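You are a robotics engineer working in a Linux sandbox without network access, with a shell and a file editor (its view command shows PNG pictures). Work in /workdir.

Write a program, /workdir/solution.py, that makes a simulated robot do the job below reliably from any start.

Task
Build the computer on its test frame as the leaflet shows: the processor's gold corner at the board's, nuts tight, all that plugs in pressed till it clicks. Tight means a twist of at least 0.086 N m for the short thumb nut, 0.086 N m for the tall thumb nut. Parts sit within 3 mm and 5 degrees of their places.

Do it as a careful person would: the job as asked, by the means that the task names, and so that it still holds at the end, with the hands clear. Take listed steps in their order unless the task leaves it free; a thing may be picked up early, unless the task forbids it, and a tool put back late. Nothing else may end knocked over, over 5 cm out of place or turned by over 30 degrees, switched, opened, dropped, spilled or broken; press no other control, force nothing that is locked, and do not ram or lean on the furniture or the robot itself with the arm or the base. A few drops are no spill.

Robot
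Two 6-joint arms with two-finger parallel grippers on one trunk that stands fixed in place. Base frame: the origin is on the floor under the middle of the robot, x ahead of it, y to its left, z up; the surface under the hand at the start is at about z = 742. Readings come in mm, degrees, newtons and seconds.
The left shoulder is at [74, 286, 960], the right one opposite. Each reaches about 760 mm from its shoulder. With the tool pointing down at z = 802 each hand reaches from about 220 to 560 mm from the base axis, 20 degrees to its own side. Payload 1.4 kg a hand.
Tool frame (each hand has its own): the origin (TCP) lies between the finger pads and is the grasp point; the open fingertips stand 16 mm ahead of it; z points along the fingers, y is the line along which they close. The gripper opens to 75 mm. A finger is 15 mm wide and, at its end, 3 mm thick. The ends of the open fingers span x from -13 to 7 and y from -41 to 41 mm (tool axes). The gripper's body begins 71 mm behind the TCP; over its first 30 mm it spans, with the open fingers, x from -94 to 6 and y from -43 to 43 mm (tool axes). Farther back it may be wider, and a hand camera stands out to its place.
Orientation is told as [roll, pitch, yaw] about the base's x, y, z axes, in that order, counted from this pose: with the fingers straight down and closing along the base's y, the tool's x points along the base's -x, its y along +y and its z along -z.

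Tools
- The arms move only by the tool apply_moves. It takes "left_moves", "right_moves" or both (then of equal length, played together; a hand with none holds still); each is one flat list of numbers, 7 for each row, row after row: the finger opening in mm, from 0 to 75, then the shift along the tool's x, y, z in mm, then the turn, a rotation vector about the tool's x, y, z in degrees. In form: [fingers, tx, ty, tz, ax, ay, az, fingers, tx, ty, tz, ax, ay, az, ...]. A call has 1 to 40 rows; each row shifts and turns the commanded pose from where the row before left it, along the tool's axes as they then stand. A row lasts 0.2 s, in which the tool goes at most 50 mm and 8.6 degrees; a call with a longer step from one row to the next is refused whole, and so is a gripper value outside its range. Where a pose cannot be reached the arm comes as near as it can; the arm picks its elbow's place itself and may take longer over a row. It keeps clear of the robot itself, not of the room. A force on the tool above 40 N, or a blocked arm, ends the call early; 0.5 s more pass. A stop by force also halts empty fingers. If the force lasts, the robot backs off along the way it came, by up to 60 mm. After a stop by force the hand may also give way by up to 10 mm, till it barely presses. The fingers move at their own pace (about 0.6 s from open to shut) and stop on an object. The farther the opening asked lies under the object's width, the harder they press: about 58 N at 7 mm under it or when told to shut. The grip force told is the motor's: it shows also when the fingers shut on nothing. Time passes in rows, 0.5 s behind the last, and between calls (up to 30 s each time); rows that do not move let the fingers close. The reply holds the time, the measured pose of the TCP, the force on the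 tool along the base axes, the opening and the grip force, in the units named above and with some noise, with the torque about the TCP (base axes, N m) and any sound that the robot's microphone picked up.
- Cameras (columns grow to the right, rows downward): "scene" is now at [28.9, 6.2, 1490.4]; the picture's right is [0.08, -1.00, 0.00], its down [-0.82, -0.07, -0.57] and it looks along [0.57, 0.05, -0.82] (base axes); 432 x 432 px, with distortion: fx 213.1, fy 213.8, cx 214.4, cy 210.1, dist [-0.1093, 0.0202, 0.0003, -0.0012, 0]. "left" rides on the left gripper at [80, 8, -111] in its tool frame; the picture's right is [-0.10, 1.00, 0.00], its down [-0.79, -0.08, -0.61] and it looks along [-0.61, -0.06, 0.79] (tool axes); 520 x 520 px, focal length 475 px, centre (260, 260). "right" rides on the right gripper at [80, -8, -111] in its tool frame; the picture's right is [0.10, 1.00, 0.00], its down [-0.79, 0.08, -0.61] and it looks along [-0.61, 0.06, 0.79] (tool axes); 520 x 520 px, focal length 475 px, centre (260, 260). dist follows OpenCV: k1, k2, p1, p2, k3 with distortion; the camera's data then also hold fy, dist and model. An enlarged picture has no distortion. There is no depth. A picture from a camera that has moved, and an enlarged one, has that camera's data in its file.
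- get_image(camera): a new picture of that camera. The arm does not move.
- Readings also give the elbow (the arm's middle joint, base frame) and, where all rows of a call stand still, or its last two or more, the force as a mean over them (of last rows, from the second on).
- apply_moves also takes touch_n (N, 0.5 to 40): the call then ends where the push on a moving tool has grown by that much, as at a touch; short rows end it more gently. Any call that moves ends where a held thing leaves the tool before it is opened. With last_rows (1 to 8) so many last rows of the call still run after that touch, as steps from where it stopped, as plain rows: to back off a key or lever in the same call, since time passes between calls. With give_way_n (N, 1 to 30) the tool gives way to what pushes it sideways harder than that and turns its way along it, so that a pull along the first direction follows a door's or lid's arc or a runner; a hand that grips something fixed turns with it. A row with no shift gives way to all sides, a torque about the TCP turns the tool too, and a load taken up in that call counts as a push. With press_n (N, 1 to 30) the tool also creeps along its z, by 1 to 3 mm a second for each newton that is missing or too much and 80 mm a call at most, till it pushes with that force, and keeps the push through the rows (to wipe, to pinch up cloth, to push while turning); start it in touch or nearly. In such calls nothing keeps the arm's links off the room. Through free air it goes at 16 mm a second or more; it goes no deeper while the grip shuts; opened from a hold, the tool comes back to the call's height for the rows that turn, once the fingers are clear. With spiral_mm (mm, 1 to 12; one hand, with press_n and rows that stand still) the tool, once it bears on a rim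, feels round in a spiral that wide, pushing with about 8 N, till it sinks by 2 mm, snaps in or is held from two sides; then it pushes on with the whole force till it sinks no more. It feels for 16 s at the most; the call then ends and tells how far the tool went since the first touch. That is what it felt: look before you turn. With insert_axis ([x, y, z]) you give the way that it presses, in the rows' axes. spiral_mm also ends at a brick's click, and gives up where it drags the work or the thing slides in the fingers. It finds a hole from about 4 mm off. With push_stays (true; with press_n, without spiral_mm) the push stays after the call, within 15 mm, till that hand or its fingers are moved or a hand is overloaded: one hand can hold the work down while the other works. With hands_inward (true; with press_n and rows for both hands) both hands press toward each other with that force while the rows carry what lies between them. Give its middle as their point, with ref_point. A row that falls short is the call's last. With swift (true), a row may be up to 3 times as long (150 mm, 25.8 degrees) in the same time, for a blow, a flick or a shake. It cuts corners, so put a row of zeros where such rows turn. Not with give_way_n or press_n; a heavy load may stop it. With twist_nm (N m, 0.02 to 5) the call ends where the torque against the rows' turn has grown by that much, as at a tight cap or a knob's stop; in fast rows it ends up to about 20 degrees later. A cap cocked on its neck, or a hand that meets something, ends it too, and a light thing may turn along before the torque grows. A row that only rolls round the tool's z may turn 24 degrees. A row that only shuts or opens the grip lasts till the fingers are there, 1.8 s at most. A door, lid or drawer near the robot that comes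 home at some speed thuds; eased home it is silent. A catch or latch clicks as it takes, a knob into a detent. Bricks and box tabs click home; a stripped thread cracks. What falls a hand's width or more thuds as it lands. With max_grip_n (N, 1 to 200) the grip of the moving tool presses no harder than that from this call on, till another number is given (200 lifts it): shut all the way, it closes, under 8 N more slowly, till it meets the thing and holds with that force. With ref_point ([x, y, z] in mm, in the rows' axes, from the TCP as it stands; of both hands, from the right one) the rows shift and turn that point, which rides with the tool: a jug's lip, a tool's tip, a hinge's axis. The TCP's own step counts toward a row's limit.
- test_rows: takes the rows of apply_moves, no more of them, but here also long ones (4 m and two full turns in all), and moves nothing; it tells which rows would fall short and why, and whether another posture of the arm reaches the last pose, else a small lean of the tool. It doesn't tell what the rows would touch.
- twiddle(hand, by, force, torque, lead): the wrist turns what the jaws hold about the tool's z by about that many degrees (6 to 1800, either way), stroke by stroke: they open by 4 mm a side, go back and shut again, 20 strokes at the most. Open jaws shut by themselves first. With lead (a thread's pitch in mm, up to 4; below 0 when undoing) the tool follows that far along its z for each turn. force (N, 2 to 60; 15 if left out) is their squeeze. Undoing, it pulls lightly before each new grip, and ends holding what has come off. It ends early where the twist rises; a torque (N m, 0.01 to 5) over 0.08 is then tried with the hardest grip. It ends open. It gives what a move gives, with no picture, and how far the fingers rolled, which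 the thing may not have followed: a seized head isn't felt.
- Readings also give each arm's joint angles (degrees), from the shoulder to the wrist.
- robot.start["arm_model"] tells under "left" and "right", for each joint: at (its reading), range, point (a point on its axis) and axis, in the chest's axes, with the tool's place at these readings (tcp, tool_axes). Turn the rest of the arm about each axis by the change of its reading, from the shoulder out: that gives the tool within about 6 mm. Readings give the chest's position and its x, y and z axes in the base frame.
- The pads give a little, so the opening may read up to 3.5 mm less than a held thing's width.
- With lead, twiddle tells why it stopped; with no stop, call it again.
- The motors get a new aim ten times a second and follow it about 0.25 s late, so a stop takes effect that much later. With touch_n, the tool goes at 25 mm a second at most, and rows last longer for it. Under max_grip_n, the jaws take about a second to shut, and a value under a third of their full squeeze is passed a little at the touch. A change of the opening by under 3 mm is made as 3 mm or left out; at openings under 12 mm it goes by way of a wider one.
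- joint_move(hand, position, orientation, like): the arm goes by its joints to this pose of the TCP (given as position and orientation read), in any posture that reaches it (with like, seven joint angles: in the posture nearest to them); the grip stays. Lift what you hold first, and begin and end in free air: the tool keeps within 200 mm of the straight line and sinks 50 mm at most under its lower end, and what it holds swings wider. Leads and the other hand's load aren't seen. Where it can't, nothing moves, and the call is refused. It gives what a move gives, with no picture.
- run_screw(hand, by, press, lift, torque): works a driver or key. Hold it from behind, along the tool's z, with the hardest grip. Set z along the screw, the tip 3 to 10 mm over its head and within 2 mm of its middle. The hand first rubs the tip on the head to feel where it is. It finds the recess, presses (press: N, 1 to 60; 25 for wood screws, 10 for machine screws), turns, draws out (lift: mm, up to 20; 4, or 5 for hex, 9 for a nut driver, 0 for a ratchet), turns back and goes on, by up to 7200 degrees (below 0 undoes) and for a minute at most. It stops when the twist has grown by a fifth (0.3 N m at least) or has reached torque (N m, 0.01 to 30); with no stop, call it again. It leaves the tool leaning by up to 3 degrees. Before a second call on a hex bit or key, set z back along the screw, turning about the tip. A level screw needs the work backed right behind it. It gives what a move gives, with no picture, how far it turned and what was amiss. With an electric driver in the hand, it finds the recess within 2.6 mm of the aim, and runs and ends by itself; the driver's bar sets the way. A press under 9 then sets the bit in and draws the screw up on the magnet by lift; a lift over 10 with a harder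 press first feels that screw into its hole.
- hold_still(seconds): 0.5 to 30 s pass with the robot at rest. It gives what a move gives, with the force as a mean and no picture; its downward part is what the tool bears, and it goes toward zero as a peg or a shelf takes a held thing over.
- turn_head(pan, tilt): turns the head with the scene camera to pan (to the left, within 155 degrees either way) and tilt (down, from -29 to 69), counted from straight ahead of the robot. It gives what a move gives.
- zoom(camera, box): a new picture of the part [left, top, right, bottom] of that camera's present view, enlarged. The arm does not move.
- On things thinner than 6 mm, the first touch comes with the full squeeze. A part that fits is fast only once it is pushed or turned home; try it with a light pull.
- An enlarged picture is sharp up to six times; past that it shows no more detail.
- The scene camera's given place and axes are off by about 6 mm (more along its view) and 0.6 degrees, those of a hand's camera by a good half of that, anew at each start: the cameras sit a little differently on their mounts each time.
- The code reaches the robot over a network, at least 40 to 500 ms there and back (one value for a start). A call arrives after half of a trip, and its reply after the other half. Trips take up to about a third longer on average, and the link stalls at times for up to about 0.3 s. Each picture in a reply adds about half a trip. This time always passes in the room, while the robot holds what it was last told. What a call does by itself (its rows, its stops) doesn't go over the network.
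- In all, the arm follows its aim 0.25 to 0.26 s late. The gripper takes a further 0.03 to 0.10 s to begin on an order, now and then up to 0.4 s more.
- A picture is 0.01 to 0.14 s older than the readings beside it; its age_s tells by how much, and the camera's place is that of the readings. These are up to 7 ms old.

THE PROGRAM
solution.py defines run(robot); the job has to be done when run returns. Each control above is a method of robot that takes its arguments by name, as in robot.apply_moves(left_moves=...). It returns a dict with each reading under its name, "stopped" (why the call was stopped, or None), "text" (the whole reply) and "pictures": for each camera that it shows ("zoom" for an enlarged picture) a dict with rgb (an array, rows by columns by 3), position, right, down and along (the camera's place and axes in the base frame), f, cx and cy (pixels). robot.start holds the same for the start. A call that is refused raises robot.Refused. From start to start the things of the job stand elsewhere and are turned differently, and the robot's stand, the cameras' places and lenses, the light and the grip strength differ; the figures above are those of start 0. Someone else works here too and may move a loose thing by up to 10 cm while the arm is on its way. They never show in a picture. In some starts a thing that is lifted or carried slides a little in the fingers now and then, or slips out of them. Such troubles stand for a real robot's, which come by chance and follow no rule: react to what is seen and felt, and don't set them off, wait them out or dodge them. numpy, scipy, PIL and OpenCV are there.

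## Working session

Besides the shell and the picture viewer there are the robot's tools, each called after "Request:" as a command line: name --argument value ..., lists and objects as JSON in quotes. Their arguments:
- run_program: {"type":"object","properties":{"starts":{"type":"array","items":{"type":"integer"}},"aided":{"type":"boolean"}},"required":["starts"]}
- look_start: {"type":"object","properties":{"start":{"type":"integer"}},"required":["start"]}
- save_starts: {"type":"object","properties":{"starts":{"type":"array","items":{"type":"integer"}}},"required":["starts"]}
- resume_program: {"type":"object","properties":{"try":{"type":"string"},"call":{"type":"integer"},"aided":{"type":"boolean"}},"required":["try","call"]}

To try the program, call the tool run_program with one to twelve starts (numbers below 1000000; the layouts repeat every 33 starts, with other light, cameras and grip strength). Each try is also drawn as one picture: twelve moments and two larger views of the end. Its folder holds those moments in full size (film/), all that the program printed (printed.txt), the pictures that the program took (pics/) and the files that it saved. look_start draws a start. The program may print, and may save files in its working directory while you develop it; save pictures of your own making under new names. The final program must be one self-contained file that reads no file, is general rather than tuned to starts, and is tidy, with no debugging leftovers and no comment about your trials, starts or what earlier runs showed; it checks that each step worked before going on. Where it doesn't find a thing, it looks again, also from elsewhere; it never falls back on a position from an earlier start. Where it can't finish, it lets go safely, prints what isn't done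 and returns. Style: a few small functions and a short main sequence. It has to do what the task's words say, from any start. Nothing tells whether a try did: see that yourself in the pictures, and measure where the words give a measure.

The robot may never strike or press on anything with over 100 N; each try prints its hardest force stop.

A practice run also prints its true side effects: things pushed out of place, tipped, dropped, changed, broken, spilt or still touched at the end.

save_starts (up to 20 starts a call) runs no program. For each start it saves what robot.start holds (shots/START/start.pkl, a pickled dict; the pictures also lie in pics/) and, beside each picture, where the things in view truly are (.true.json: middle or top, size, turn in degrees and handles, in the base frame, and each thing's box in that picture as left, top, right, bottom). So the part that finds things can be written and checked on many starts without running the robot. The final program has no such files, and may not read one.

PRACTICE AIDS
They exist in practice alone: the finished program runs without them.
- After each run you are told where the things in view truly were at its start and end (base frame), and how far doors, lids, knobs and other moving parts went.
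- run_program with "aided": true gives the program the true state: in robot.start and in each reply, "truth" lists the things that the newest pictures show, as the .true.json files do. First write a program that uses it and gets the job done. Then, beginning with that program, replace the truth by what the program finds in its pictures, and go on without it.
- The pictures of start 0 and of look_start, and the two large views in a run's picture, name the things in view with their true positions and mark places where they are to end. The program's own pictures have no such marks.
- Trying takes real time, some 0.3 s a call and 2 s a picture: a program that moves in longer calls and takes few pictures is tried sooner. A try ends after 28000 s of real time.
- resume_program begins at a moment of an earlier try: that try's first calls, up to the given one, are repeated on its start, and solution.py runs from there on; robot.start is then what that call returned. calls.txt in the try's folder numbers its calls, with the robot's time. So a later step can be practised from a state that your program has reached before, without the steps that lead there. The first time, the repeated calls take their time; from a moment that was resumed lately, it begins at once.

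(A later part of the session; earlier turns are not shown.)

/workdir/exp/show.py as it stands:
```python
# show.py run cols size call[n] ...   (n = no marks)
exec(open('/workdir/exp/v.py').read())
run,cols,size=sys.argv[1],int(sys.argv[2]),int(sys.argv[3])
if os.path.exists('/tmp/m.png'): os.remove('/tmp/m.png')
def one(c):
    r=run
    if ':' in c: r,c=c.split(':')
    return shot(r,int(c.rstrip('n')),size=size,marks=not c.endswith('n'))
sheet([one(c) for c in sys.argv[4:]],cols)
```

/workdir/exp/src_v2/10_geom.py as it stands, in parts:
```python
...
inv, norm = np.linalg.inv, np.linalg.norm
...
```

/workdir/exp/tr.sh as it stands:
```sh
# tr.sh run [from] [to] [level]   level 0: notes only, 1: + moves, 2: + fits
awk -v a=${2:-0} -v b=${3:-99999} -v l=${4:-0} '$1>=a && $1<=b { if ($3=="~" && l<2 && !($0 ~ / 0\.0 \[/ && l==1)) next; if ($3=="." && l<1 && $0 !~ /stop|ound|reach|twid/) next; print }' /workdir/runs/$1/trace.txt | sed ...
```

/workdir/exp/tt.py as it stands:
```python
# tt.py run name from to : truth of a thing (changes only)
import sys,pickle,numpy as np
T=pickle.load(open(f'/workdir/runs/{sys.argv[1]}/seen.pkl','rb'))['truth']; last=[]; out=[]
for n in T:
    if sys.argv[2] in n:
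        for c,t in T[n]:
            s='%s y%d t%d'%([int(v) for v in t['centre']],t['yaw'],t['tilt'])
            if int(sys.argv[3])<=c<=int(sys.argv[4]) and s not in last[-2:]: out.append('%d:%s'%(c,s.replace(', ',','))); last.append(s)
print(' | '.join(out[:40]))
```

```bash
cd /workdir; python exp/show.py 023_start3 4 330 1212 1213 1217 1218 1220 1221 1223 1224 023_start10:1039 023_start10:1040 023_start10:1043 023_start10:1044; cat src/30_vision.py
```

```text
# ---------------------------------------------------------------- seeing: shapes fitted to the edges in pictures

class View:
    """A picture with its camera, that camera's pose and the pose that the robot tells for it."""

    def __init__(self, picture, camera):
        u, _, v = np.linalg.svd(np.stack([picture[k] for k in ('right', 'down', 'along')], 1))
        self.told = shift(*picture['position'])
        self.told[:3, :3] = u @ v
        self.camera, self.pose = camera, camera.pose()
        self.f, self.centre = picture['f'], np.array([picture['cx'], picture['cy']]) + PIXEL
        self.rgb = cv2.GaussianBlur(np.float32(picture['rgb']), (0, 0), .7)
        self.size = np.array(self.rgb.shape[1::-1])

    def project(self, points):
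        p = (points - self.pose[:3, 3]) @ self.pose[:3, :3]
        return self.centre + self.f * p[..., :2] / np.maximum(p[..., 2:], 1.), p[..., 2]

    def rays(self, pixels):
        flat = (np.asarray(pixels) - self.centre) / self.f
        return np.concatenate([flat, np.ones_like(flat[..., :1])], -1) @ self.pose[:3, :3].T

    def on_level(self, pixels, z):
        rays = self.rays(pixels)
        return self.pose[:3, 3] + rays * (z - self.pose[2, 3]) / rays[..., 2:]

    def shows(self, pixels, margin=2):
        return ((pixels > margin) & (pixels < self.size - 1 - margin)).all(-1)


PIXEL = -.5


def read_at(image, pixels):
    return cv2.remap(image, np.float32(pixels), None, cv2.INTER_LINEAR, borderMode=cv2.BORDER_REPLICATE)


def cast(view, scene, pixels):
    """Depth, number of the body and colour that the scene, a list of (solids, pose), shows at these pixels."""
    rays = view.rays(pixels)
    nearness, owner, colour = np.zeros(len(rays)), np.full(len(rays), -1), np.zeros((len(rays), 3))
    for number, (solids, pose) in enumerate(scene):
        eye, local = apply(inv(pose), view.pose[:3, 3]), rays @ pose[:3, :3]
        corners, depth = view.project(apply(pose, [solid.box for solid in solids]))
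        low, high, cut = corners.min(1), corners.max(1), depth.min(1) <= 1
        overlaps = ((low <= pixels.max(0)) & (high >= pixels.min(0))).all(1)
        for k in np.flatnonzero((depth.max(1) > 1) & (cut | overlaps)):
            solid, (u, v) = solids[k], pixels.T
            chosen = np.flatnonzero(cut[k] | (u >= low[k, 0]) & (u <= high[k, 0]) & (v >= low[k, 1]) & (v <= high[k, 1]))
            side = solid.planes[:, :3] @ eye + solid.planes[:, 3] + 1e-9
            if not len(chosen) or side.max() < 0:
                continue
            w = -(solid.planes[:, :3] / side[:, None]) @ local[chosen].T
            front = w[side > 0]
            hit = front.min(0) > np.maximum(w[side < 0].max(0), nearness[chosen])
            up = (solid.planes[side > 0, :3] @ pose[2, :3])[front[:, hit].argmin(0)]
            chosen = chosen[hit]
            nearness[chosen], owner[chosen] = front[:, hit].min(0), number
            colour[chosen] = solid.colour * (.7 + .3 * up[:, None])
    return 1 / np.maximum(nearness, 1e-5), owner, colour


def outline(view, bodies, others=(), spacing=5.):
    """Points on the bodies' visible edges, with each edge's normal in the picture and the colours on both sides."""
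    ends, who = [], []
    for number, (solids, pose) in enumerate(bodies):
        eye = apply(inv(pose), view.pose[:3, 3])
        for solid in solids:
            edge = solid.points[solid.edges]
            front = (solid.faces * (eye - edge[:, :1])).sum(2) > 0
            sharp = (solid.faces[:, 0] * solid.faces[:, 1]).sum(1) < .7
            keep = (front[:, 0] != front[:, 1]) | (front[:, 0] & sharp)
            ends.append(apply(pose, edge[keep]))
            who += [number] * keep.sum()
    ends, who = np.concatenate(ends), np.array(who)
    depth = np.maximum(view.project(ends)[1].mean(1), 60)
    count = np.cumsum(norm(ends[:, 1] - ends[:, 0], axis=1) * view.f / depth / spacing)
    marks = np.arange(.5, count[-1])
    index = np.searchsorted(count, marks)
    part = 1 - (count[index] - marks) / np.diff(count, prepend=0)[index]
    along = ends[index, 1] - ends[index, 0]
    points = ends[index, 0] + part[:, None] * along
    pixels, depth = view.project(points)
    tangent = view.project(points + .1 * unit(along))[0] - pixels
    keep = view.shows(pixels) & (depth > 20) & (norm(tangent, axis=1) > .03 * view.f / np.maximum(depth, 20))
    if not keep.any():
        return np.zeros((0, 3)), np.zeros((0, 2)), np.zeros((2, 0, 3)), np.zeros(0, bool)
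    points, pixels, depth, who = points[keep], pixels[keep], depth[keep], who[index][keep]
    normals = unit(tangent[keep])[:, ::-1] * [1, -1]
    far, owner, colour = (v.reshape(2, len(points), *v.shape[1:]) for v in cast(
        view, list(bodies) + list(others), np.concatenate([pixels - 1.2 * normals, pixels + 1.2 * normals])))
    slack = 1 + 6 * depth / view.f
    hidden = (far < depth - 3 * slack).any(0) | ((owner != who) & (owner >= 0) & (far < depth - slack)).any(0)
    keep = ~hidden & ((owner == who) & (abs(far - depth) < 3 * slack)).any(0) & (norm(colour[1] - colour[0], axis=1) > 8)
    known = (owner >= 0).all(0)
    return points[keep], normals[keep], colour[:, keep], known[keep]


def edge_evidence(view, pixels, normals, colours, known, reach):
    """Along each normal, the offsets of the picture's edges and how well each suits the expected colours."""
    offsets = np.arange(-reach - 2., reach + 3)
    strip = read_at(view.rgb, pixels[:, None] + offsets[:, None] * normals[:, None])
    change = (strip[:, 2:] - strip[:, :-2]) / (12 + (strip[:, 2:] + strip[:, :-2]).mean(2, keepdims=True) * .06)
    expected = unit(colours[1] - colours[0])[:, None]
    size, fitting = norm(change, axis=2), (change * expected).sum(2)
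    strength = np.where(known[:, None], np.maximum(.7 * fitting + .3 * size, .25 * size), size)
    before, here, after = strength[:, :-2], strength[:, 1:-1], strength[:, 2:]
    peak = (here > before) & (here >= after)
    fine = .5 * (after - before) / np.maximum(2 * here - before - after, 1e-6)
    return offsets[2:-2] + peak * fine, peak * here ** 2 / (here ** 2 + .5)


def slopes(view, points, normals, pivot):
    """How far each edge moves in the picture per mm of shift and per degree of turn about the pivot."""
    pixels, depth = view.project(points)
    push = np.c_[view.f * normals, -((pixels - view.centre) * normals).sum(1)] / depth[:, None] @ view.pose[:3, :3].T
    return np.c_[push, np.radians(np.cross(points - pivot, push))]


def fit(view, bodies, others, pivot, spread, reaches, start, spacing):
    """The motion about the pivot that lays the bodies on their edges, its information matrix and each edge's support.

    The spread is the covariance of that motion beforehand."""
    prior = inv(spread)
    total, information, support = np.zeros(6) if start is None else start, prior, np.zeros(0)
    for reach in reaches:
        motion = about(pivot, total)
        points, normals, colours, known = outline(view, [(s, motion @ p) for s, p in bodies], others, spacing)
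        if len(points) < 5:
            return total, prior, np.zeros(0)
        slope = slopes(view, points, normals, pivot + total[:3])
        offsets, quality = edge_evidence(view, view.project(points)[0], normals, colours, known, reach)
        step, rows = np.zeros(6), np.arange(len(points))
        for width in np.geomspace(reach * .7, max(1., reach / 5), 8):
            weight = quality / (1 + ((offsets - (slope @ step)[:, None]) / width) ** 2) ** 2
            best = weight.argmax(1)
            support = weight[rows, best]
            weighted = slope.T * support / (width ** 2 * max(2, len(rows) / 100))
            information = weighted @ slope + prior
            step = np.linalg.solve(information, weighted @ offsets[rows, best] - prior @ total)
        total = np.r_[total[:3] + step[:3], turn_of(turn(*step[3:]) @ turn(*total[3:]))]
    return total, information, support


def orientation_field(view, blur):
    """Per pixel, the doubled angle of the edge there as a vector that is the longer the clearer the edge."""
    gx, gy = (cv2.Sobel(view.rgb, cv2.CV_32F, *d) / (48 + .24 * view.rgb.mean(2, keepdims=True)) for d in ((1, 0), (0, 1)))
    xx, yy, xy = (gx * gx).sum(2), (gy * gy).sum(2), (gx * gy).sum(2)
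    return cv2.GaussianBlur(np.dstack([xx - yy, 2 * xy]) / (xx + yy + 1)[..., None], (0, 0), blur)


def colour_match(seen, expected):
    """From 0 to 1, how well colours agree when light and shade are allowed for."""
    seen, expected = np.log(seen + 25), np.log(expected + 25)
    gap = seen - expected
    level = gap.mean(-1)
    return np.exp(-((gap - level[..., None]) ** 2).sum(-1) / .12 - level ** 2 / .5)


def slide(field, pixels, weights, reach):
    """The mean of weights times field over the pixels, for every shift of them by up to reach."""
    padded = np.pad(field, ((reach, reach), (reach, reach), (0, 0)))
    total = np.zeros((2 * reach + 1, 2 * reach + 1), np.float32)
    for (u, v), w in zip(np.rint(pixels).astype(int), np.float32(weights)):
        total += padded[v:v + 2 * reach + 1, u:u + 2 * reach + 1] @ w
    return total / max(len(pixels), 1)


def candidates(view, points, normals, pivot, spread, reach, count):
    """The likeliest motions about the pivot, from sliding these edges over the picture and turning them as is most in doubt."""
    field, found = orientation_field(view, 2.), []
    slope = np.array([slopes(view, points, np.tile(d, (len(points), 1)), pivot) for d in np.eye(2)])
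    slope, warp = np.concatenate(slope), np.concatenate(slope - slope.mean(1, keepdims=True))
    gain = np.linalg.solve(slope.T @ slope / len(slope) + inv(spread), slope.T / len(slope))
    root = np.linalg.cholesky(spread)
    _, sizes, modes = np.linalg.svd(warp @ root / len(points) ** .5, full_matrices=False)
    notch, turns = root @ modes[0] * 6 / sizes[0], min(int(sizes[0] / 2.4 + .5), 12)
    for start in notch * np.arange(-turns, turns + 1)[:, None]:
        pixels = view.project(apply(about(pivot, start), points))[0]
        seen = view.shows(pixels)
        x, y = (normals[seen] @ turn(z=-start[3:] @ view.pose[:3, 2])[:2, :2]).T
        score = slide(field, pixels[seen], np.c_[x * x - y * y, 2 * x * y], reach)
        for v, u in np.argwhere((score == cv2.dilate(score, np.ones((9, 9)))) & (score > max(.6 * score.max(), 0))):
            step = start + gain @ np.repeat([u - reach, v - reach], len(points))
            found.append((score[v, u] * (1 - .3 * np.hypot(u - reach, v - reach) ** 2 / reach ** 2), step))
    return [step for _, step in sorted(found, key=lambda f: -f[0])[:count]]


def locate(view, bodies, others, pivot, spread):
    """Like fit, with a search first where the bodies may be more than a few pixels from where they are expected."""
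    points, normals, _, _ = outline(view, bodies, others)
    if len(points) < 6:
        return np.zeros(6), inv(spread), np.zeros(0)
    every = slice(None, None, 1 + len(points) // 250)
    slope = slopes(view, points[every], normals[every], pivot)
    reach = int(min(2.8 * np.percentile((slope @ spread * slope).sum(1), 90) ** .5, 110))
    starts = [None] + (candidates(view, points[every], normals[every], pivot, spread, reach, 3) if reach > 8 else [])
    spacing = np.clip(len(points) / 30, 2.5, 7)
    tries = [fit(view, bodies, others, pivot, spread, (8, 5), start, spacing) for start in starts]
    best = max(tries, key=lambda t: t[2].sum() / max(len(t[2]), 3.5 * len(points) / spacing) - .003 * t[0] @ inv(spread) @ t[0])
    return fit(view, bodies, others, pivot, spread, (4, 3), best[0], min(spacing, 4))
```

View /tmp/m.png

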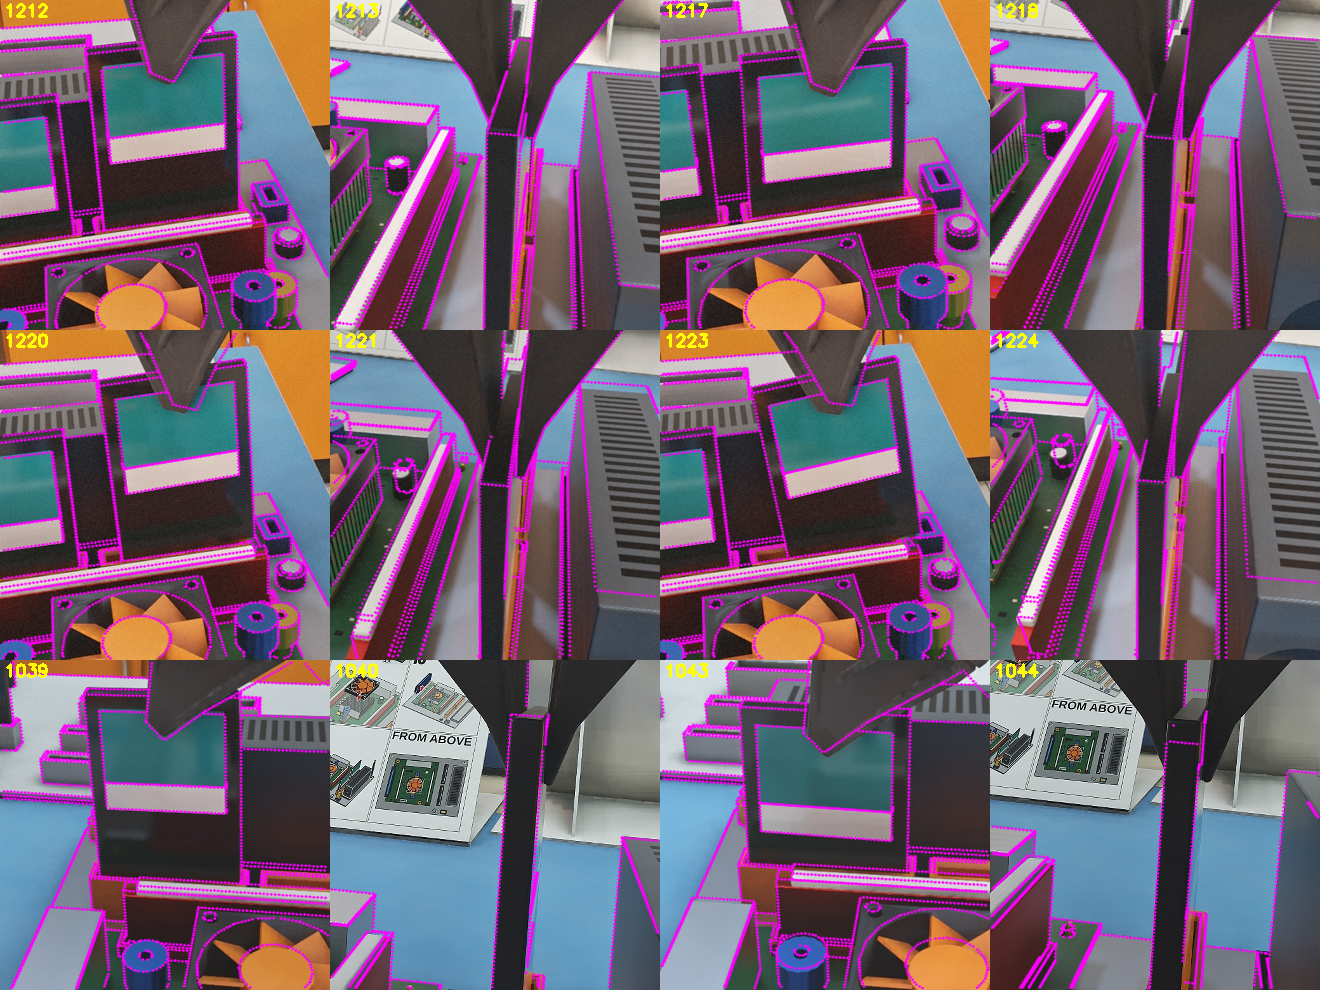

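```bash
cd /workdir; W=150 bash exp/tr.sh 023_start11 1170 1256 2 | grep -v "~ [0-9]* \(left\|right\|main\)" | sed 's/stops so far.*//' | grep -v " n1 \| n[2-9][0-9]* " | head -70; python exp/show.py 023_start11 4 330 1194 1195 1197 1198 1201 1202 1255 1256 1259 1262 1268 1269
```

```text
1172 t2213 ~ 0 frame 0.47 [0.2 0.1 0 0 0 -0] 0.2s
1178 t2232 ~ 1178 aerial 0.69 [-0.5 -1 1.4 1.4 -0.5 -1.5] 0.1s
1178 t2232 way [('right', (9.75), array([-5 , -8.7, 72.1]), 55)] 11.08 [538.1 137 761.3]
1181 t2244 ~ 1181 aerial 0.45 [-1.6 3.8 0.3 -1.1 0.5 -1.1] 0.1s
1183 t2245 ~ 1183 aerial 0.53 [-1.5 0.3 -0.1 -0.2 0.2 -1.5] 0.1s
1186 t2248 ~ 1186 aerial 0.61 [-0.1 -0.1 1 -0.3 0.1 -0.6] 0.1s
1187 t2250 grasp off [-0.6 0.6 -1 0.1 -0.1 0]
1191 t2259 watcher 2.66 [-318.1 8 206.1]
1193 t2265 ~ 1193 frame 0.44 [-0.3 0.9 -0.5 0.2 0 -0] 0.2s
1194 t2265 ~ 1194 frame 0.43 [0.2 0 -0.3 0.1 0 -0] 0.1s
1194 t2265 ~ 1194 aerial 0.65 [-0.1 4.5 -0.8 1.1 -0.2 -0.2] 0.1s
1195 t2265 ~ 1195 frame 0.71 [-0.7 1 -2.3 0.2 -0.2 -0.1] 0.1s
1195 t2265 ~ 1195 aerial 0.6 [1.2 -0.3 -0.4 0 -0.8 -0.1] 0.0s
1195 t2265 off [-1 -9.9 25.2 -0.1 0.5 -0.3]
1197 t2268 ~ 1197 frame 0.44 [0.2 0.1 -0.3 0.1 0 -0] 0.1s
1197 t2268 ~ 1197 aerial 0.58 [0 1.3 0.2 -0.1 0 -0] 0.0s
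1198 t2268 ~ 1198 frame 0.72 [3.5 -5.4 0.9 -0.2 -0.2 -2.1] 0.2s
1198 t2268 ~ 1198 aerial 0.63 [0.1 -0.1 0 0 0 -0] 0.0s
1198 t2268 off [-9.3 -8.8 10.4 0 0.1 2.6]
1200 t2272 pecked [8.9 -3.5 -11.5 -1.2 -1.9 -0.5] [0 0]
1201 t2272 ~ 1201 frame 0.45 [-1 3.9 -0.5 0.1 0 2] 0.2s
1201 t2272 ~ 1201 aerial 0.62 [1.3 -6.9 0.3 -0.5 -0.6 -0.3] 0.2s
1202 t2272 ~ 1202 frame 0.38 [-2.3 0.1 2.4 -0.5 0 0.1] 0.5s
1202 t2272 ~ 1202 aerial 0.62 [0 1.2 0.9 0.2 0.1 0.1] 0.1s
1202 t2272 off [12.8 0.3 -11 -1.2 -2 -2.5]
1203 t2275 pecked [2 1.9 0.7 -0.2 -0.6 -0] [-2.5 0.1]
1204 t2275 ~ 1204 frame 0.49 [1.4 3.2 -1.3 0.2 0.2 -0] 0.2s
1204 t2275 ~ 1204 aerial 0.55 [-1.3 -3.2 0.5 -0.2 -0.1 -0.4] 0.1s
1205 t2275 ~ 1205 frame 0.45 [0.4 2.7 1.6 -0.5 -0.1 -0.4] 0.4s
1205 t2275 ~ 1205 aerial 0.51 [0 1.5 -0.2 0.1 0.1 0.1] 0.1s
1205 t2275 off [6.2 0.5 1.1 -0.3 -0.3 0.5]
1206 t2279 pecked [5.8 2.1 0.6 -0.5 -1 -0.7] [-2.5 -0.6]
1207 t2279 ~ 1207 frame 0.54 [1.3 0.9 -0.7 0.4 0 0.7] 0.2s
1207 t2279 ~ 1207 aerial 0.6 [0.1 -2.1 0.3 -0.6 0 -0.2] 0.1s
1208 t2279 ~ 1208 frame 0.47 [0.4 0.1 0.2 0 -0.1 -0] 0.1s
1208 t2279 ~ 1208 aerial 0.54 [-0.1 0.3 0.1 0.1 0.1 0.3] 0.0s
1208 t2279 off [7.7 2 1.7 -0.5 -1.8 -0.5]
1210 t2281 ~ 1210 frame 0.53 [-0.1 0 0.1 0 0 0] 0.1s
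1210 t2281 ~ 1210 aerial 0.54 [0 -0.3 0 -0.1 0 -0.1] 0.0s
1211 t2281 ~ 1211 frame 0.51 [-0.4 0.2 1.3 0 -0.3 -0] 0.3s
1211 t2281 ~ 1211 aerial 0.52 [0 0.1 0 0 0 0.3] 0.0s
1211 t2281 off [7.8 1.5 2.2 -0.7 -1.3 -0.4]
1215 t2286 pecked [6.1 0.5 -0.2 -0.8 -1.5 -1.3] [-2.5 -1.6]
1216 t2286 ~ 1216 frame 0.55 [0.4 0.1 0.1 0 0 0] 0.2s
1216 t2286 ~ 1216 aerial 0.47 [-0.2 -2.6 -0.1 -1.6 0.1 -0] 0.1s
1217 t2286 ~ 1217 frame 0.5 [-1.7 0.4 -1.3 -0.1 0.1 0.1] 0.3s
1217 t2286 ~ 1217 aerial 0.56 [-0.1 0.3 0.1 0.1 0.1 0.2] 0.0s
1217 t2286 off [8.3 1.7 1.9 -0.8 -2.9 -1.1]
1218 t2290 pecked [5.8 0.9 0.3 -0.5 -1.4 -1.4] [-2.5 -2.4]
1219 t2290 ~ 1219 frame 0.56 [0.9 -0.1 0.1 0 0 -0.1] 0.2s
1219 t2290 ~ 1219 aerial 0.47 [-0.7 -3.1 -0.4 -3 0.2 0.1] 0.1s
1220 t2290 ~ 1220 frame 0.5 [-2.4 -0.8 -0.3 0 0.3 -0.2] 0.4s
1220 t2290 ~ 1220 aerial 0.53 [-0.4 0.1 0.1 0 0.3 -0.1] 0.0s
1220 t2290 off [7.3 1.6 1.2 -0.6 -4.4 -1.2]
1221 t2293 pecked [-1.8 4.1 -0.4 0.5 -0.1 -0.4] [-2.5 -2.5]
1222 t2293 ~ 1222 frame 0.56 [1.5 0.7 0 0 0 0.1] 0.2s
1222 t2293 ~ 1222 aerial 0.67 [1.6 -7.3 2.6 -6.4 -0.5 0.1] 0.2s
1223 t2293 ~ 1223 frame 0.33 [-1.5 -1.3 -0.7 0 0.1 0.1] 0.4s
1223 t2293 ~ 1223 aerial 0.57 [-0.5 2.3 -1.3 0.1 0.5 0.1] 0.1s
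1223 t2293 off [2.5 5.4 -0.3 0.6 -6.2 -0.3]
1223 t2293 TROUBLE the aerial did not go into its seat
1225 t2297 way [('right', (9.3), array([-7 , -11.7, 73.5]), 62), ('left', (8.25), array([1.4, 2.5, 111.1]), 15)] 6.77 [539.4 141 761.4]
1227 t2307  r n15 p[369 40.6 924.6] F[1.6 1.6 1.2] g8.3 
1228 t2307 ~ 1228 aerial 0.47 [-0.1 -1.1 0.6 -0.7 0 -0.2] 0.0s
1231 t2315 ~ 1231 aerial 0.36 [-1.3 -0.8 0.2 0.4 0.1 -0.1] 0.2s
1232 t2315 ~ 1232 aerial 0.48 [0 -0.3 0.1 -0.1 0 -0.1] 0.0s
1234 t2317 ~ 1234 aerial 0.4 [-0.2 0.9 2.7 0.1 0.1 0.3] 0.2s
1235 t2317 ~ 1235 aerial 0.48 [0 -0.1 0.1 0 0 -0.1] 0.0s
1237 t2319 ~ 1237 aerial 0.0 [0 0 0 0 0 -0] 0.2s
1238 t2319 ~ 1238 aerial 0.47 [0 -0.3 0 0 0 -0.1] 0.0s
```

View /tmp/m.png

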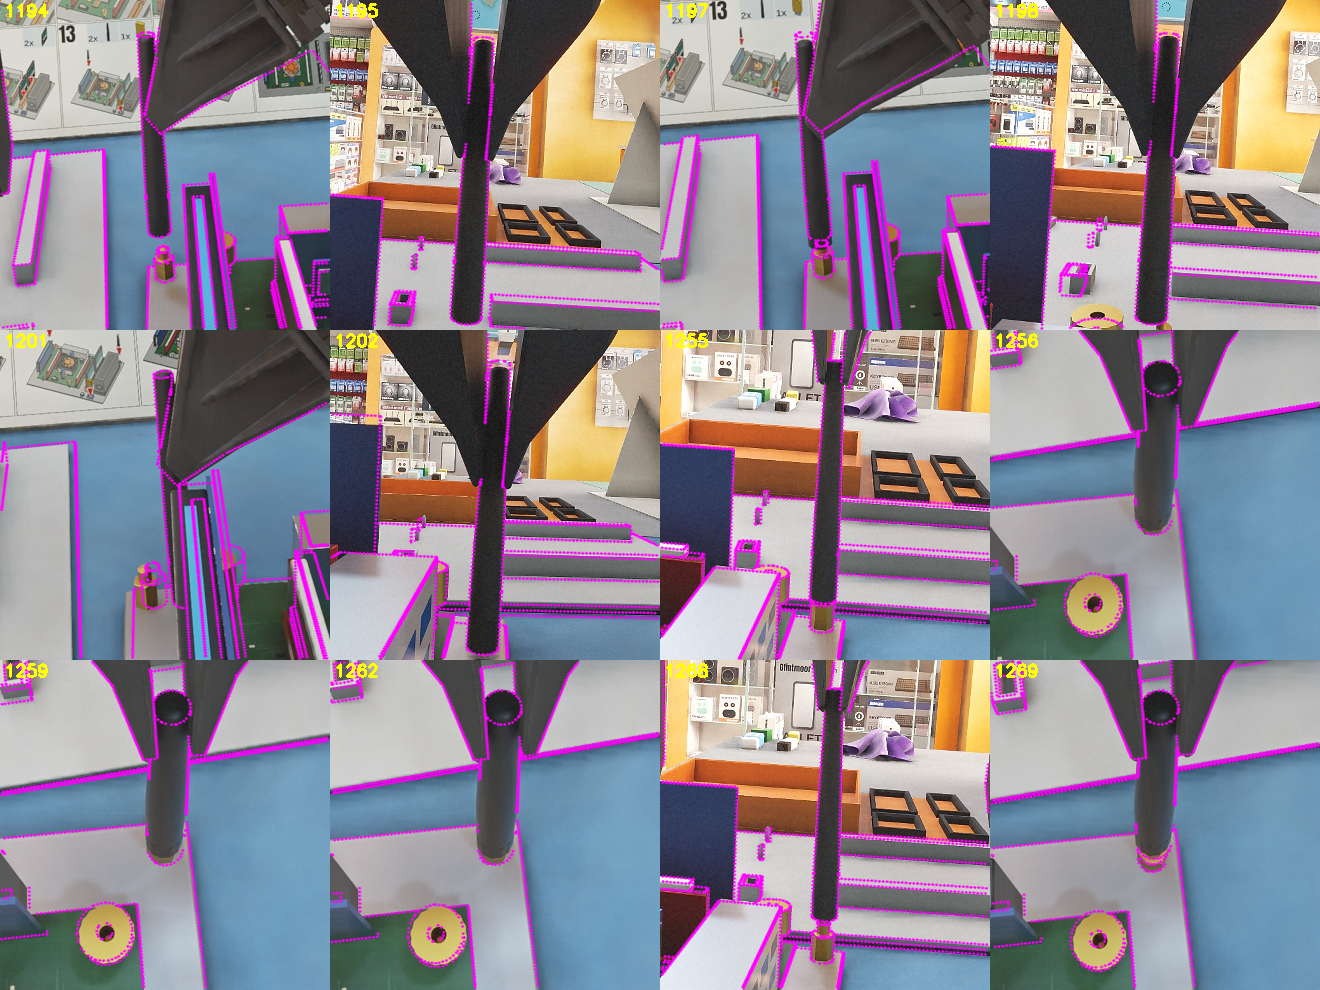

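```bash
cd /workdir; cat > /tmp/a.py <<'E'
import re,glob,numpy as np
seqs=[]
for f in glob.glob('runs/02[34]_start*/trace.txt'):
    cur=None; pend=None
    for l in open(f):
        w=l.split()
        if len(w)<3: continue
        if w[2] in('watcher','STEP','TROUBLE'):
            if cur: seqs.append(cur)
            cur=[]; pend=None
        if w[2]=='pecked':
            a,b=[np.array(x.split(),float) for x in re.findall(r'\[(.*?)\]',l)]; pend=(a,b)
        if w[2]=='off' and pend is not None:
            v=np.array(re.search(r'\[(.*?)\]',l).group(1).split(),float); cur.append((pend[0][:2]-pend[1],v[:2]-pend[1],v[:2],v[:2]-pend[0][:2])); pend=None
    if cur: seqs.append(cur)
seqs=[s for s in seqs if s]
first=np.array([s[0][2] for s in seqs]); print(len(seqs),'first peck |off| median',np.median(np.linalg.norm(first,axis=1)),'enc only',np.median([np.linalg.norm(s[0][0]) for s in seqs]),'vision corr',np.median([np.linalg.norm(s[0][3]) for s in seqs]))
for k in range(1,6):
    x=[s[k] for s in seqs if len(s)>k]; print(k,len(x),np.median([np.linalg.norm(e[2]) for e in x]).round(2),np.median([np.linalg.norm(e[0]) for e in x]).round(2),np.median([np.linalg.norm(e[3]) for e in x]).round(2))
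# predict next encoder error from earlier encoder errors
for k in range(1,6):
    P=np.array([(s[k-1][0],s[k-1][3],s[k][0]) for s in seqs if len(s)>k and max(np.linalg.norm(s[k][0]),np.linalg.norm(s[k-1][0]),np.linalg.norm(s[k-1][3]))<6])
    A=np.c_[P[:,0].ravel(),P[:,1].ravel()]; y=P[:,2].ravel(); c=np.linalg.lstsq(A,y,rcond=None)[0]; print(k,len(P),c.round(2),y.std().round(2),(y-A@c).std().round(2))
E
python /tmp/a.py; W=170 bash exp/tr.sh 023_start11 157 182 1 | sed 's/stops so far.*//' | tail -22;  python exp/pk.py 023_start11 1 2 | cut -c1-600; python exp/tt.py 023_start11 "short thumb nut" 157 200
```

```text
94 first peck |off| median 1.081032319820475 enc only 1.3190034437265816 vision corr 1.1291047069245161
1 32 1.73 1.44 1.53
2 20 2.4 2.57 1.53
3 17 1.75 1.55 1.5
4 13 2.15 1.82 1.0
5 11 1.7 2.35 1.26
1 30 [0.48 0.14] 1.47 1.37
2 17 [0.36 0.42] 1.88 1.57
3 13 [ 0.12 -0.04] 1.25 1.23
4 12 [0.82 0.36] 1.29 0.98
5 10 [ 0.62 -0.11] 1.6 1.39
157 t309 seated [0.1 -0.6 -0.6 0.1 0.2 0.1]
157 t309 STEP 1 short thumb nut
157 t309 STATE 1
158 t318  r n30 p[149.8 -520.1 999.9] F[1.4 0 -0.1] g74.9
159 t322  l n15 p[305.3 236 814.1] F[2 -1.5 -0.9] g75.0
162 t328  l n23 p[340.6 236.2 802.8] F[-0.7 1 2.7] g75.0
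164 t328 way [('left', (16), array([8.2, 0 , 26.7]), 54)] 4.95 [516.2 108.3 764.7]
165 t335  l n17 p[298.9 221.3 803] F[0.4 -1.1 -0.2] g26.9
168 t337  l n2 p[296 224.1 775.2] F[1.5 -0.9 0] g26.9
170 t339  l n2 p[298.8 221.9 759.6] F[-4.1 0.5 8.1] g27.0
172 t340  l n1 p[298.9 222.3 759.4] F[-4.9 -2.7 7.1] g27.0
173 t341  l n1 p[299 222.4 759.4] F[-3.9 -3.3 9.2] g27.0
174 t342  l n1 p[298.9 222.7 759.3] F[-6.1 -0.9 10.1] g27.0
174 t342 grasp off [-1.4 0.5 0.7 0.9 0.5 -0.6]
175 t343  l n1 p[297.2 225.4 758.7] F[-0.5 -1 -0.7] g14.2 
175 t343 TROUBLE stopped in row 1 (left hand): the force on the tool passed its limit at 40 N (the readings are from after the stop); the commanded pose is now the measur
176 t344  l n1 p[300 222.2 759.4] F[0.8 0.1 0] g27.4 
177 t345  r n1 p[149.8 -520 1000] F[0.2 -0.3 -0.1] g74.9 
178 t346  l n3 p[300 221.2 799.7] F[1.1 -0.8 -5.4] g27.4 
179 t353  l n29 p[149.6 522.3 996.6] F[1.4 0.2 -0.9] g27.4 

1 short th: 211(-2.1,-10.8,22.7|-2.4,-11.3,23.5) 214(-2.0,0.1,12.4|-1.9,-0.2,11.5) * 218(1.2,0.9,5.3|1.1,-0.1,5.5) * 221(0.6,0.7,4.1|0.1,-0.1,4.5) S226(0.6,0.8,4.1|1.1,-0.1,4.5) 
2 short th: 338(1.2,0.3,24.1|0.6,-0.5,24.5) 341(0.7,0.7,12.9|-0.4,0.5,13.5) * 345(-0.5,1.0,6.9|-1.4,0.5,7.5) * 348(1.0,0.6,4.1|0.6,-0.5,4.5) S353(1.1,0.6,4.1|0.6,-0.5,4.5)
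157:[316,323,750] y164 t90 | 157:[318,235,750] y53 t90 | 175:[316,239,750] y-35 t90 | 176:[316,323,750] y164 t90 | 176:[318,238,749] y-39 t90 | 179:[322,264,749] y81 t90
```

```bash
cd /workdir; W=170 bash exp/tr.sh 023_start10 385 407 1 | tail -24; python exp/tt.py 023_start10 beeper 380 420;  python exp/pk.py 023_start10 4; W=250 bash exp/tr.sh 023_start2 990 1004 1
```

```text
388 t874 watcher 4.6 [50 -440.4 129.2]
389 t882  r n32 p[491.4 -154.1 882.9] F[-1.3 0.9 0.9] g74.8
392 t882 off [-0.8 -6.6 23 -0.8 0.4 0.2]
393 t887  l n1 p[476 158.1 793.9] F[-8.1 1.8 0.9] g10.8
395 t887 off [-1 0.2 8.2 0 -0.1 0.3]
396 t891  l n6 p[476.8 156.5 791.5] F[-2.5 1.4 4.6] g10.8
396 t891 pecked [0.9 1.8 5.7 0.3 -0.1 -0.1] [0 0]
398 t891 off [-0.1 1.8 6.1 0.7 -0.1 -0.1]
399 t895  l n6 p[475 157 786.9] F[-3 2.7 2.7] g10.8
399 t895 pecked [0.1 0 1.3 0.1 -0.2 -0] [0.4 -1.1]
401 t895 off [0.2 -0.7 1.2 0.3 -0.3 0]
402 t899  l n4 p[475.4 157.8 786.3] F[-1.9 0.1 6.3] g10.8
402 t899 pressed 6 [0.9 0.9 -0.4] [-1.9 0.1 6.3]
403 t900  l n4 p[475.1 158 785.5] F[0.6 -1.1 9.7] g10.8
403 t900 pressed 11 [0.6 1.1 -1.2] [0.6 -1.1 9.7]
404 t902  l n4 p[474.9 158.8 783.4] F[0.5 -0.8 16.3] g10.8 heard: snap
404 t902 pressed 16 [0.5 2.1 -3.3] [0.5 -0.8 16.3]
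404 t902 off [-1.9 -0.1 -2.1 0.5 0.3 0.3]
405 t904  l n4 p[476 158.4 786.2] F[6.6 -2.9 1.3] g10.8 heard: pop
406 t905  l n1 p[474.7 158.5 784.4] F[0.9 -0.4 1.3] g22.8 heard: snap
407 t907  l n4 p[476 156 833.3] F[-3.4 1.4 -2.6] g22.8
407 t907 STEP 5 wireless card
407 t907 STATE 5
407 t907 way [('left', (3.3), array([0 , 0 , 36.3]), 0)] 0.99 [472.7 225.1 765.4]


4 beeper: 392(-0.8,-6.6,23.0|) 395(-1.0,0.2,8.2|) * 398(-0.1,1.8,6.1|) * 401(0.2,-0.7,1.2|) SNAP 404(-1.9,-0.1,-2.1|) SNAP
990 t2013  r n1 p[390.7 -349.3 816.7] F[0.5 1.4 1.8] g40.3
991 t2015  r n5 p[390.8 -349.7 862.9] F[-0.1 -0.6 -9.6] g40.3
992 t2022  r n28 p[396.7 163.7 843.4] F[-3.9 -10.5 -5.7] g40.3
993 t2022 watcher 3.61 [-72.5 310.8 204.3]
994 t2029  l n30 p[350 345 934.1] F[-0.5 0.1 0.1] g75.1
997 t2029 off [0.1 -2.7 19.4 1.4 0.7 0.3]
998 t2034  r n1 p[393.6 162 839.3] F[3.6 7.2 -6.7] g40.3
1000 t2034 off [-2.4 -4.1 20.4 -0.1 0.1 -0.4]
1001 t2037  r n1 p[392.9 165.9 836.6] F[-3.6 -13.3 -5.4] g40.3
1002 t2038  r n6 p[392.6 165.9 836.8] F[0.2 -0.7 -6] g40.3 right hand out of reach, approached as far as the arm can: row 3 (row 3: the arm would meet the other arm; short by 6.0 mm and 0.0 degrees)
1002 t2038 TROUBLE a pose was out of reach
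1003 t2039  l n1 p[348 350.3 936.8] F[0.2 -1 1] g75.1
1004 t2041  r n3 p[393.6 167.7 893.3] F[-1.9 -5.7 -8] g40.3
```

```bash
cd /workdir; grep -c "pop" runs/02*_start*/trace.txt | grep -v ":0"; python exp/show.py 023_start11 3 400 166 169 171 349 352 353;  W=170 bash exp/tr.sh 023_start11 346 375 2 | sed 's/stops so far.*//' | grep -v "~ [0-9]* \(left\|right\|main\)" | head -24
```

```text
runs/023_start10/trace.txt:1
346 t653  r n6 p[357.1 -3.4 798.2] F[-0.6 -0.1 4] g13.8 
346 t653 pecked [0.6 0.4 3.6 0.1 0.1 0.2] [0.6 -0.6]
347 t653 ~ 347 frame 0.31 [0.1 0.1 -0.1 0 0 0] 0.4s
347 t653 ~ 347 short thumb nut 0.46 [0.1 0 0.3 0 0 -0] 0.0s
348 t653 ~ 348 frame 0.49 [-0.1 -0.1 -0.1 0 0 0] 0.1s
348 t653 ~ 348 short thumb nut 0.4 [0.1 0 -0.1 0.1 0.1 -0] 0.1s
348 t653 off [1 0.6 4.1 0 0.2 0.2]
349 t656  r n4 p[358.5 -4 799.5] F[0.8 3.5 1.2] g13.8 
350 t657  r n1 p[357.7 -3.5 799.1] F[-0.3 -0.5 0.5] g25.8 
351 t658  r n4 p[358.9 -2.4 848.5] F[0.6 2.4 -1.9] g25.8 
352 t658 ~ 352 frame 0.27 [0 0 0 0 0 0] 0.4s
352 t658 ~ 352 short thumb nut 0.5 [0 0.2 0.1 -0.6 0.1 -0.1] 0.1s
353 t658 ~ 353 frame 0.46 [0.7 0.1 0.5 0 0 -0] 0.2s
353 t658 ~ 353 short thumb nut 0.66 [0.1 0.2 0.1 0.8 0.1 -10] 0.1s
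353 t658 seated [1.1 0.6 4.1 -0.2 0.5 -8.2]
353 t658 TROUBLE the short thumb nut does not sit
354 t661  l n1 p[329.3 200.2 910.9] F[0.3 0.7 0.6] g74.9 
355 t662  r n1 p[357.8 -1.8 848.2] F[0 0 -0.2] g25.8 
356 t663  r n3 p[356.9 -1.9 888.6] F[-2 -6.4 -2.1] g25.8 
357 t669  l n27 p[147 518.9 1001.4] F[0.6 0.6 -0.9] g74.9 
358 t678  r n40 p[219 -511.6 986.2] F[5.2 -2.3 1.5] g25.8 
359 t680  r n8 p[150.1 -519.5 998.5] F[0.9 -1.2 0.5] g25.8 
371 t680 ~ 0 frame 0.51 [-0.5 1.4 -0.1 0 0 1.7] 0.4s
372 t694  r n40 p[395.8 -63.5 861.6] F[-3.8 -4.9 0.7] g75.0 
```

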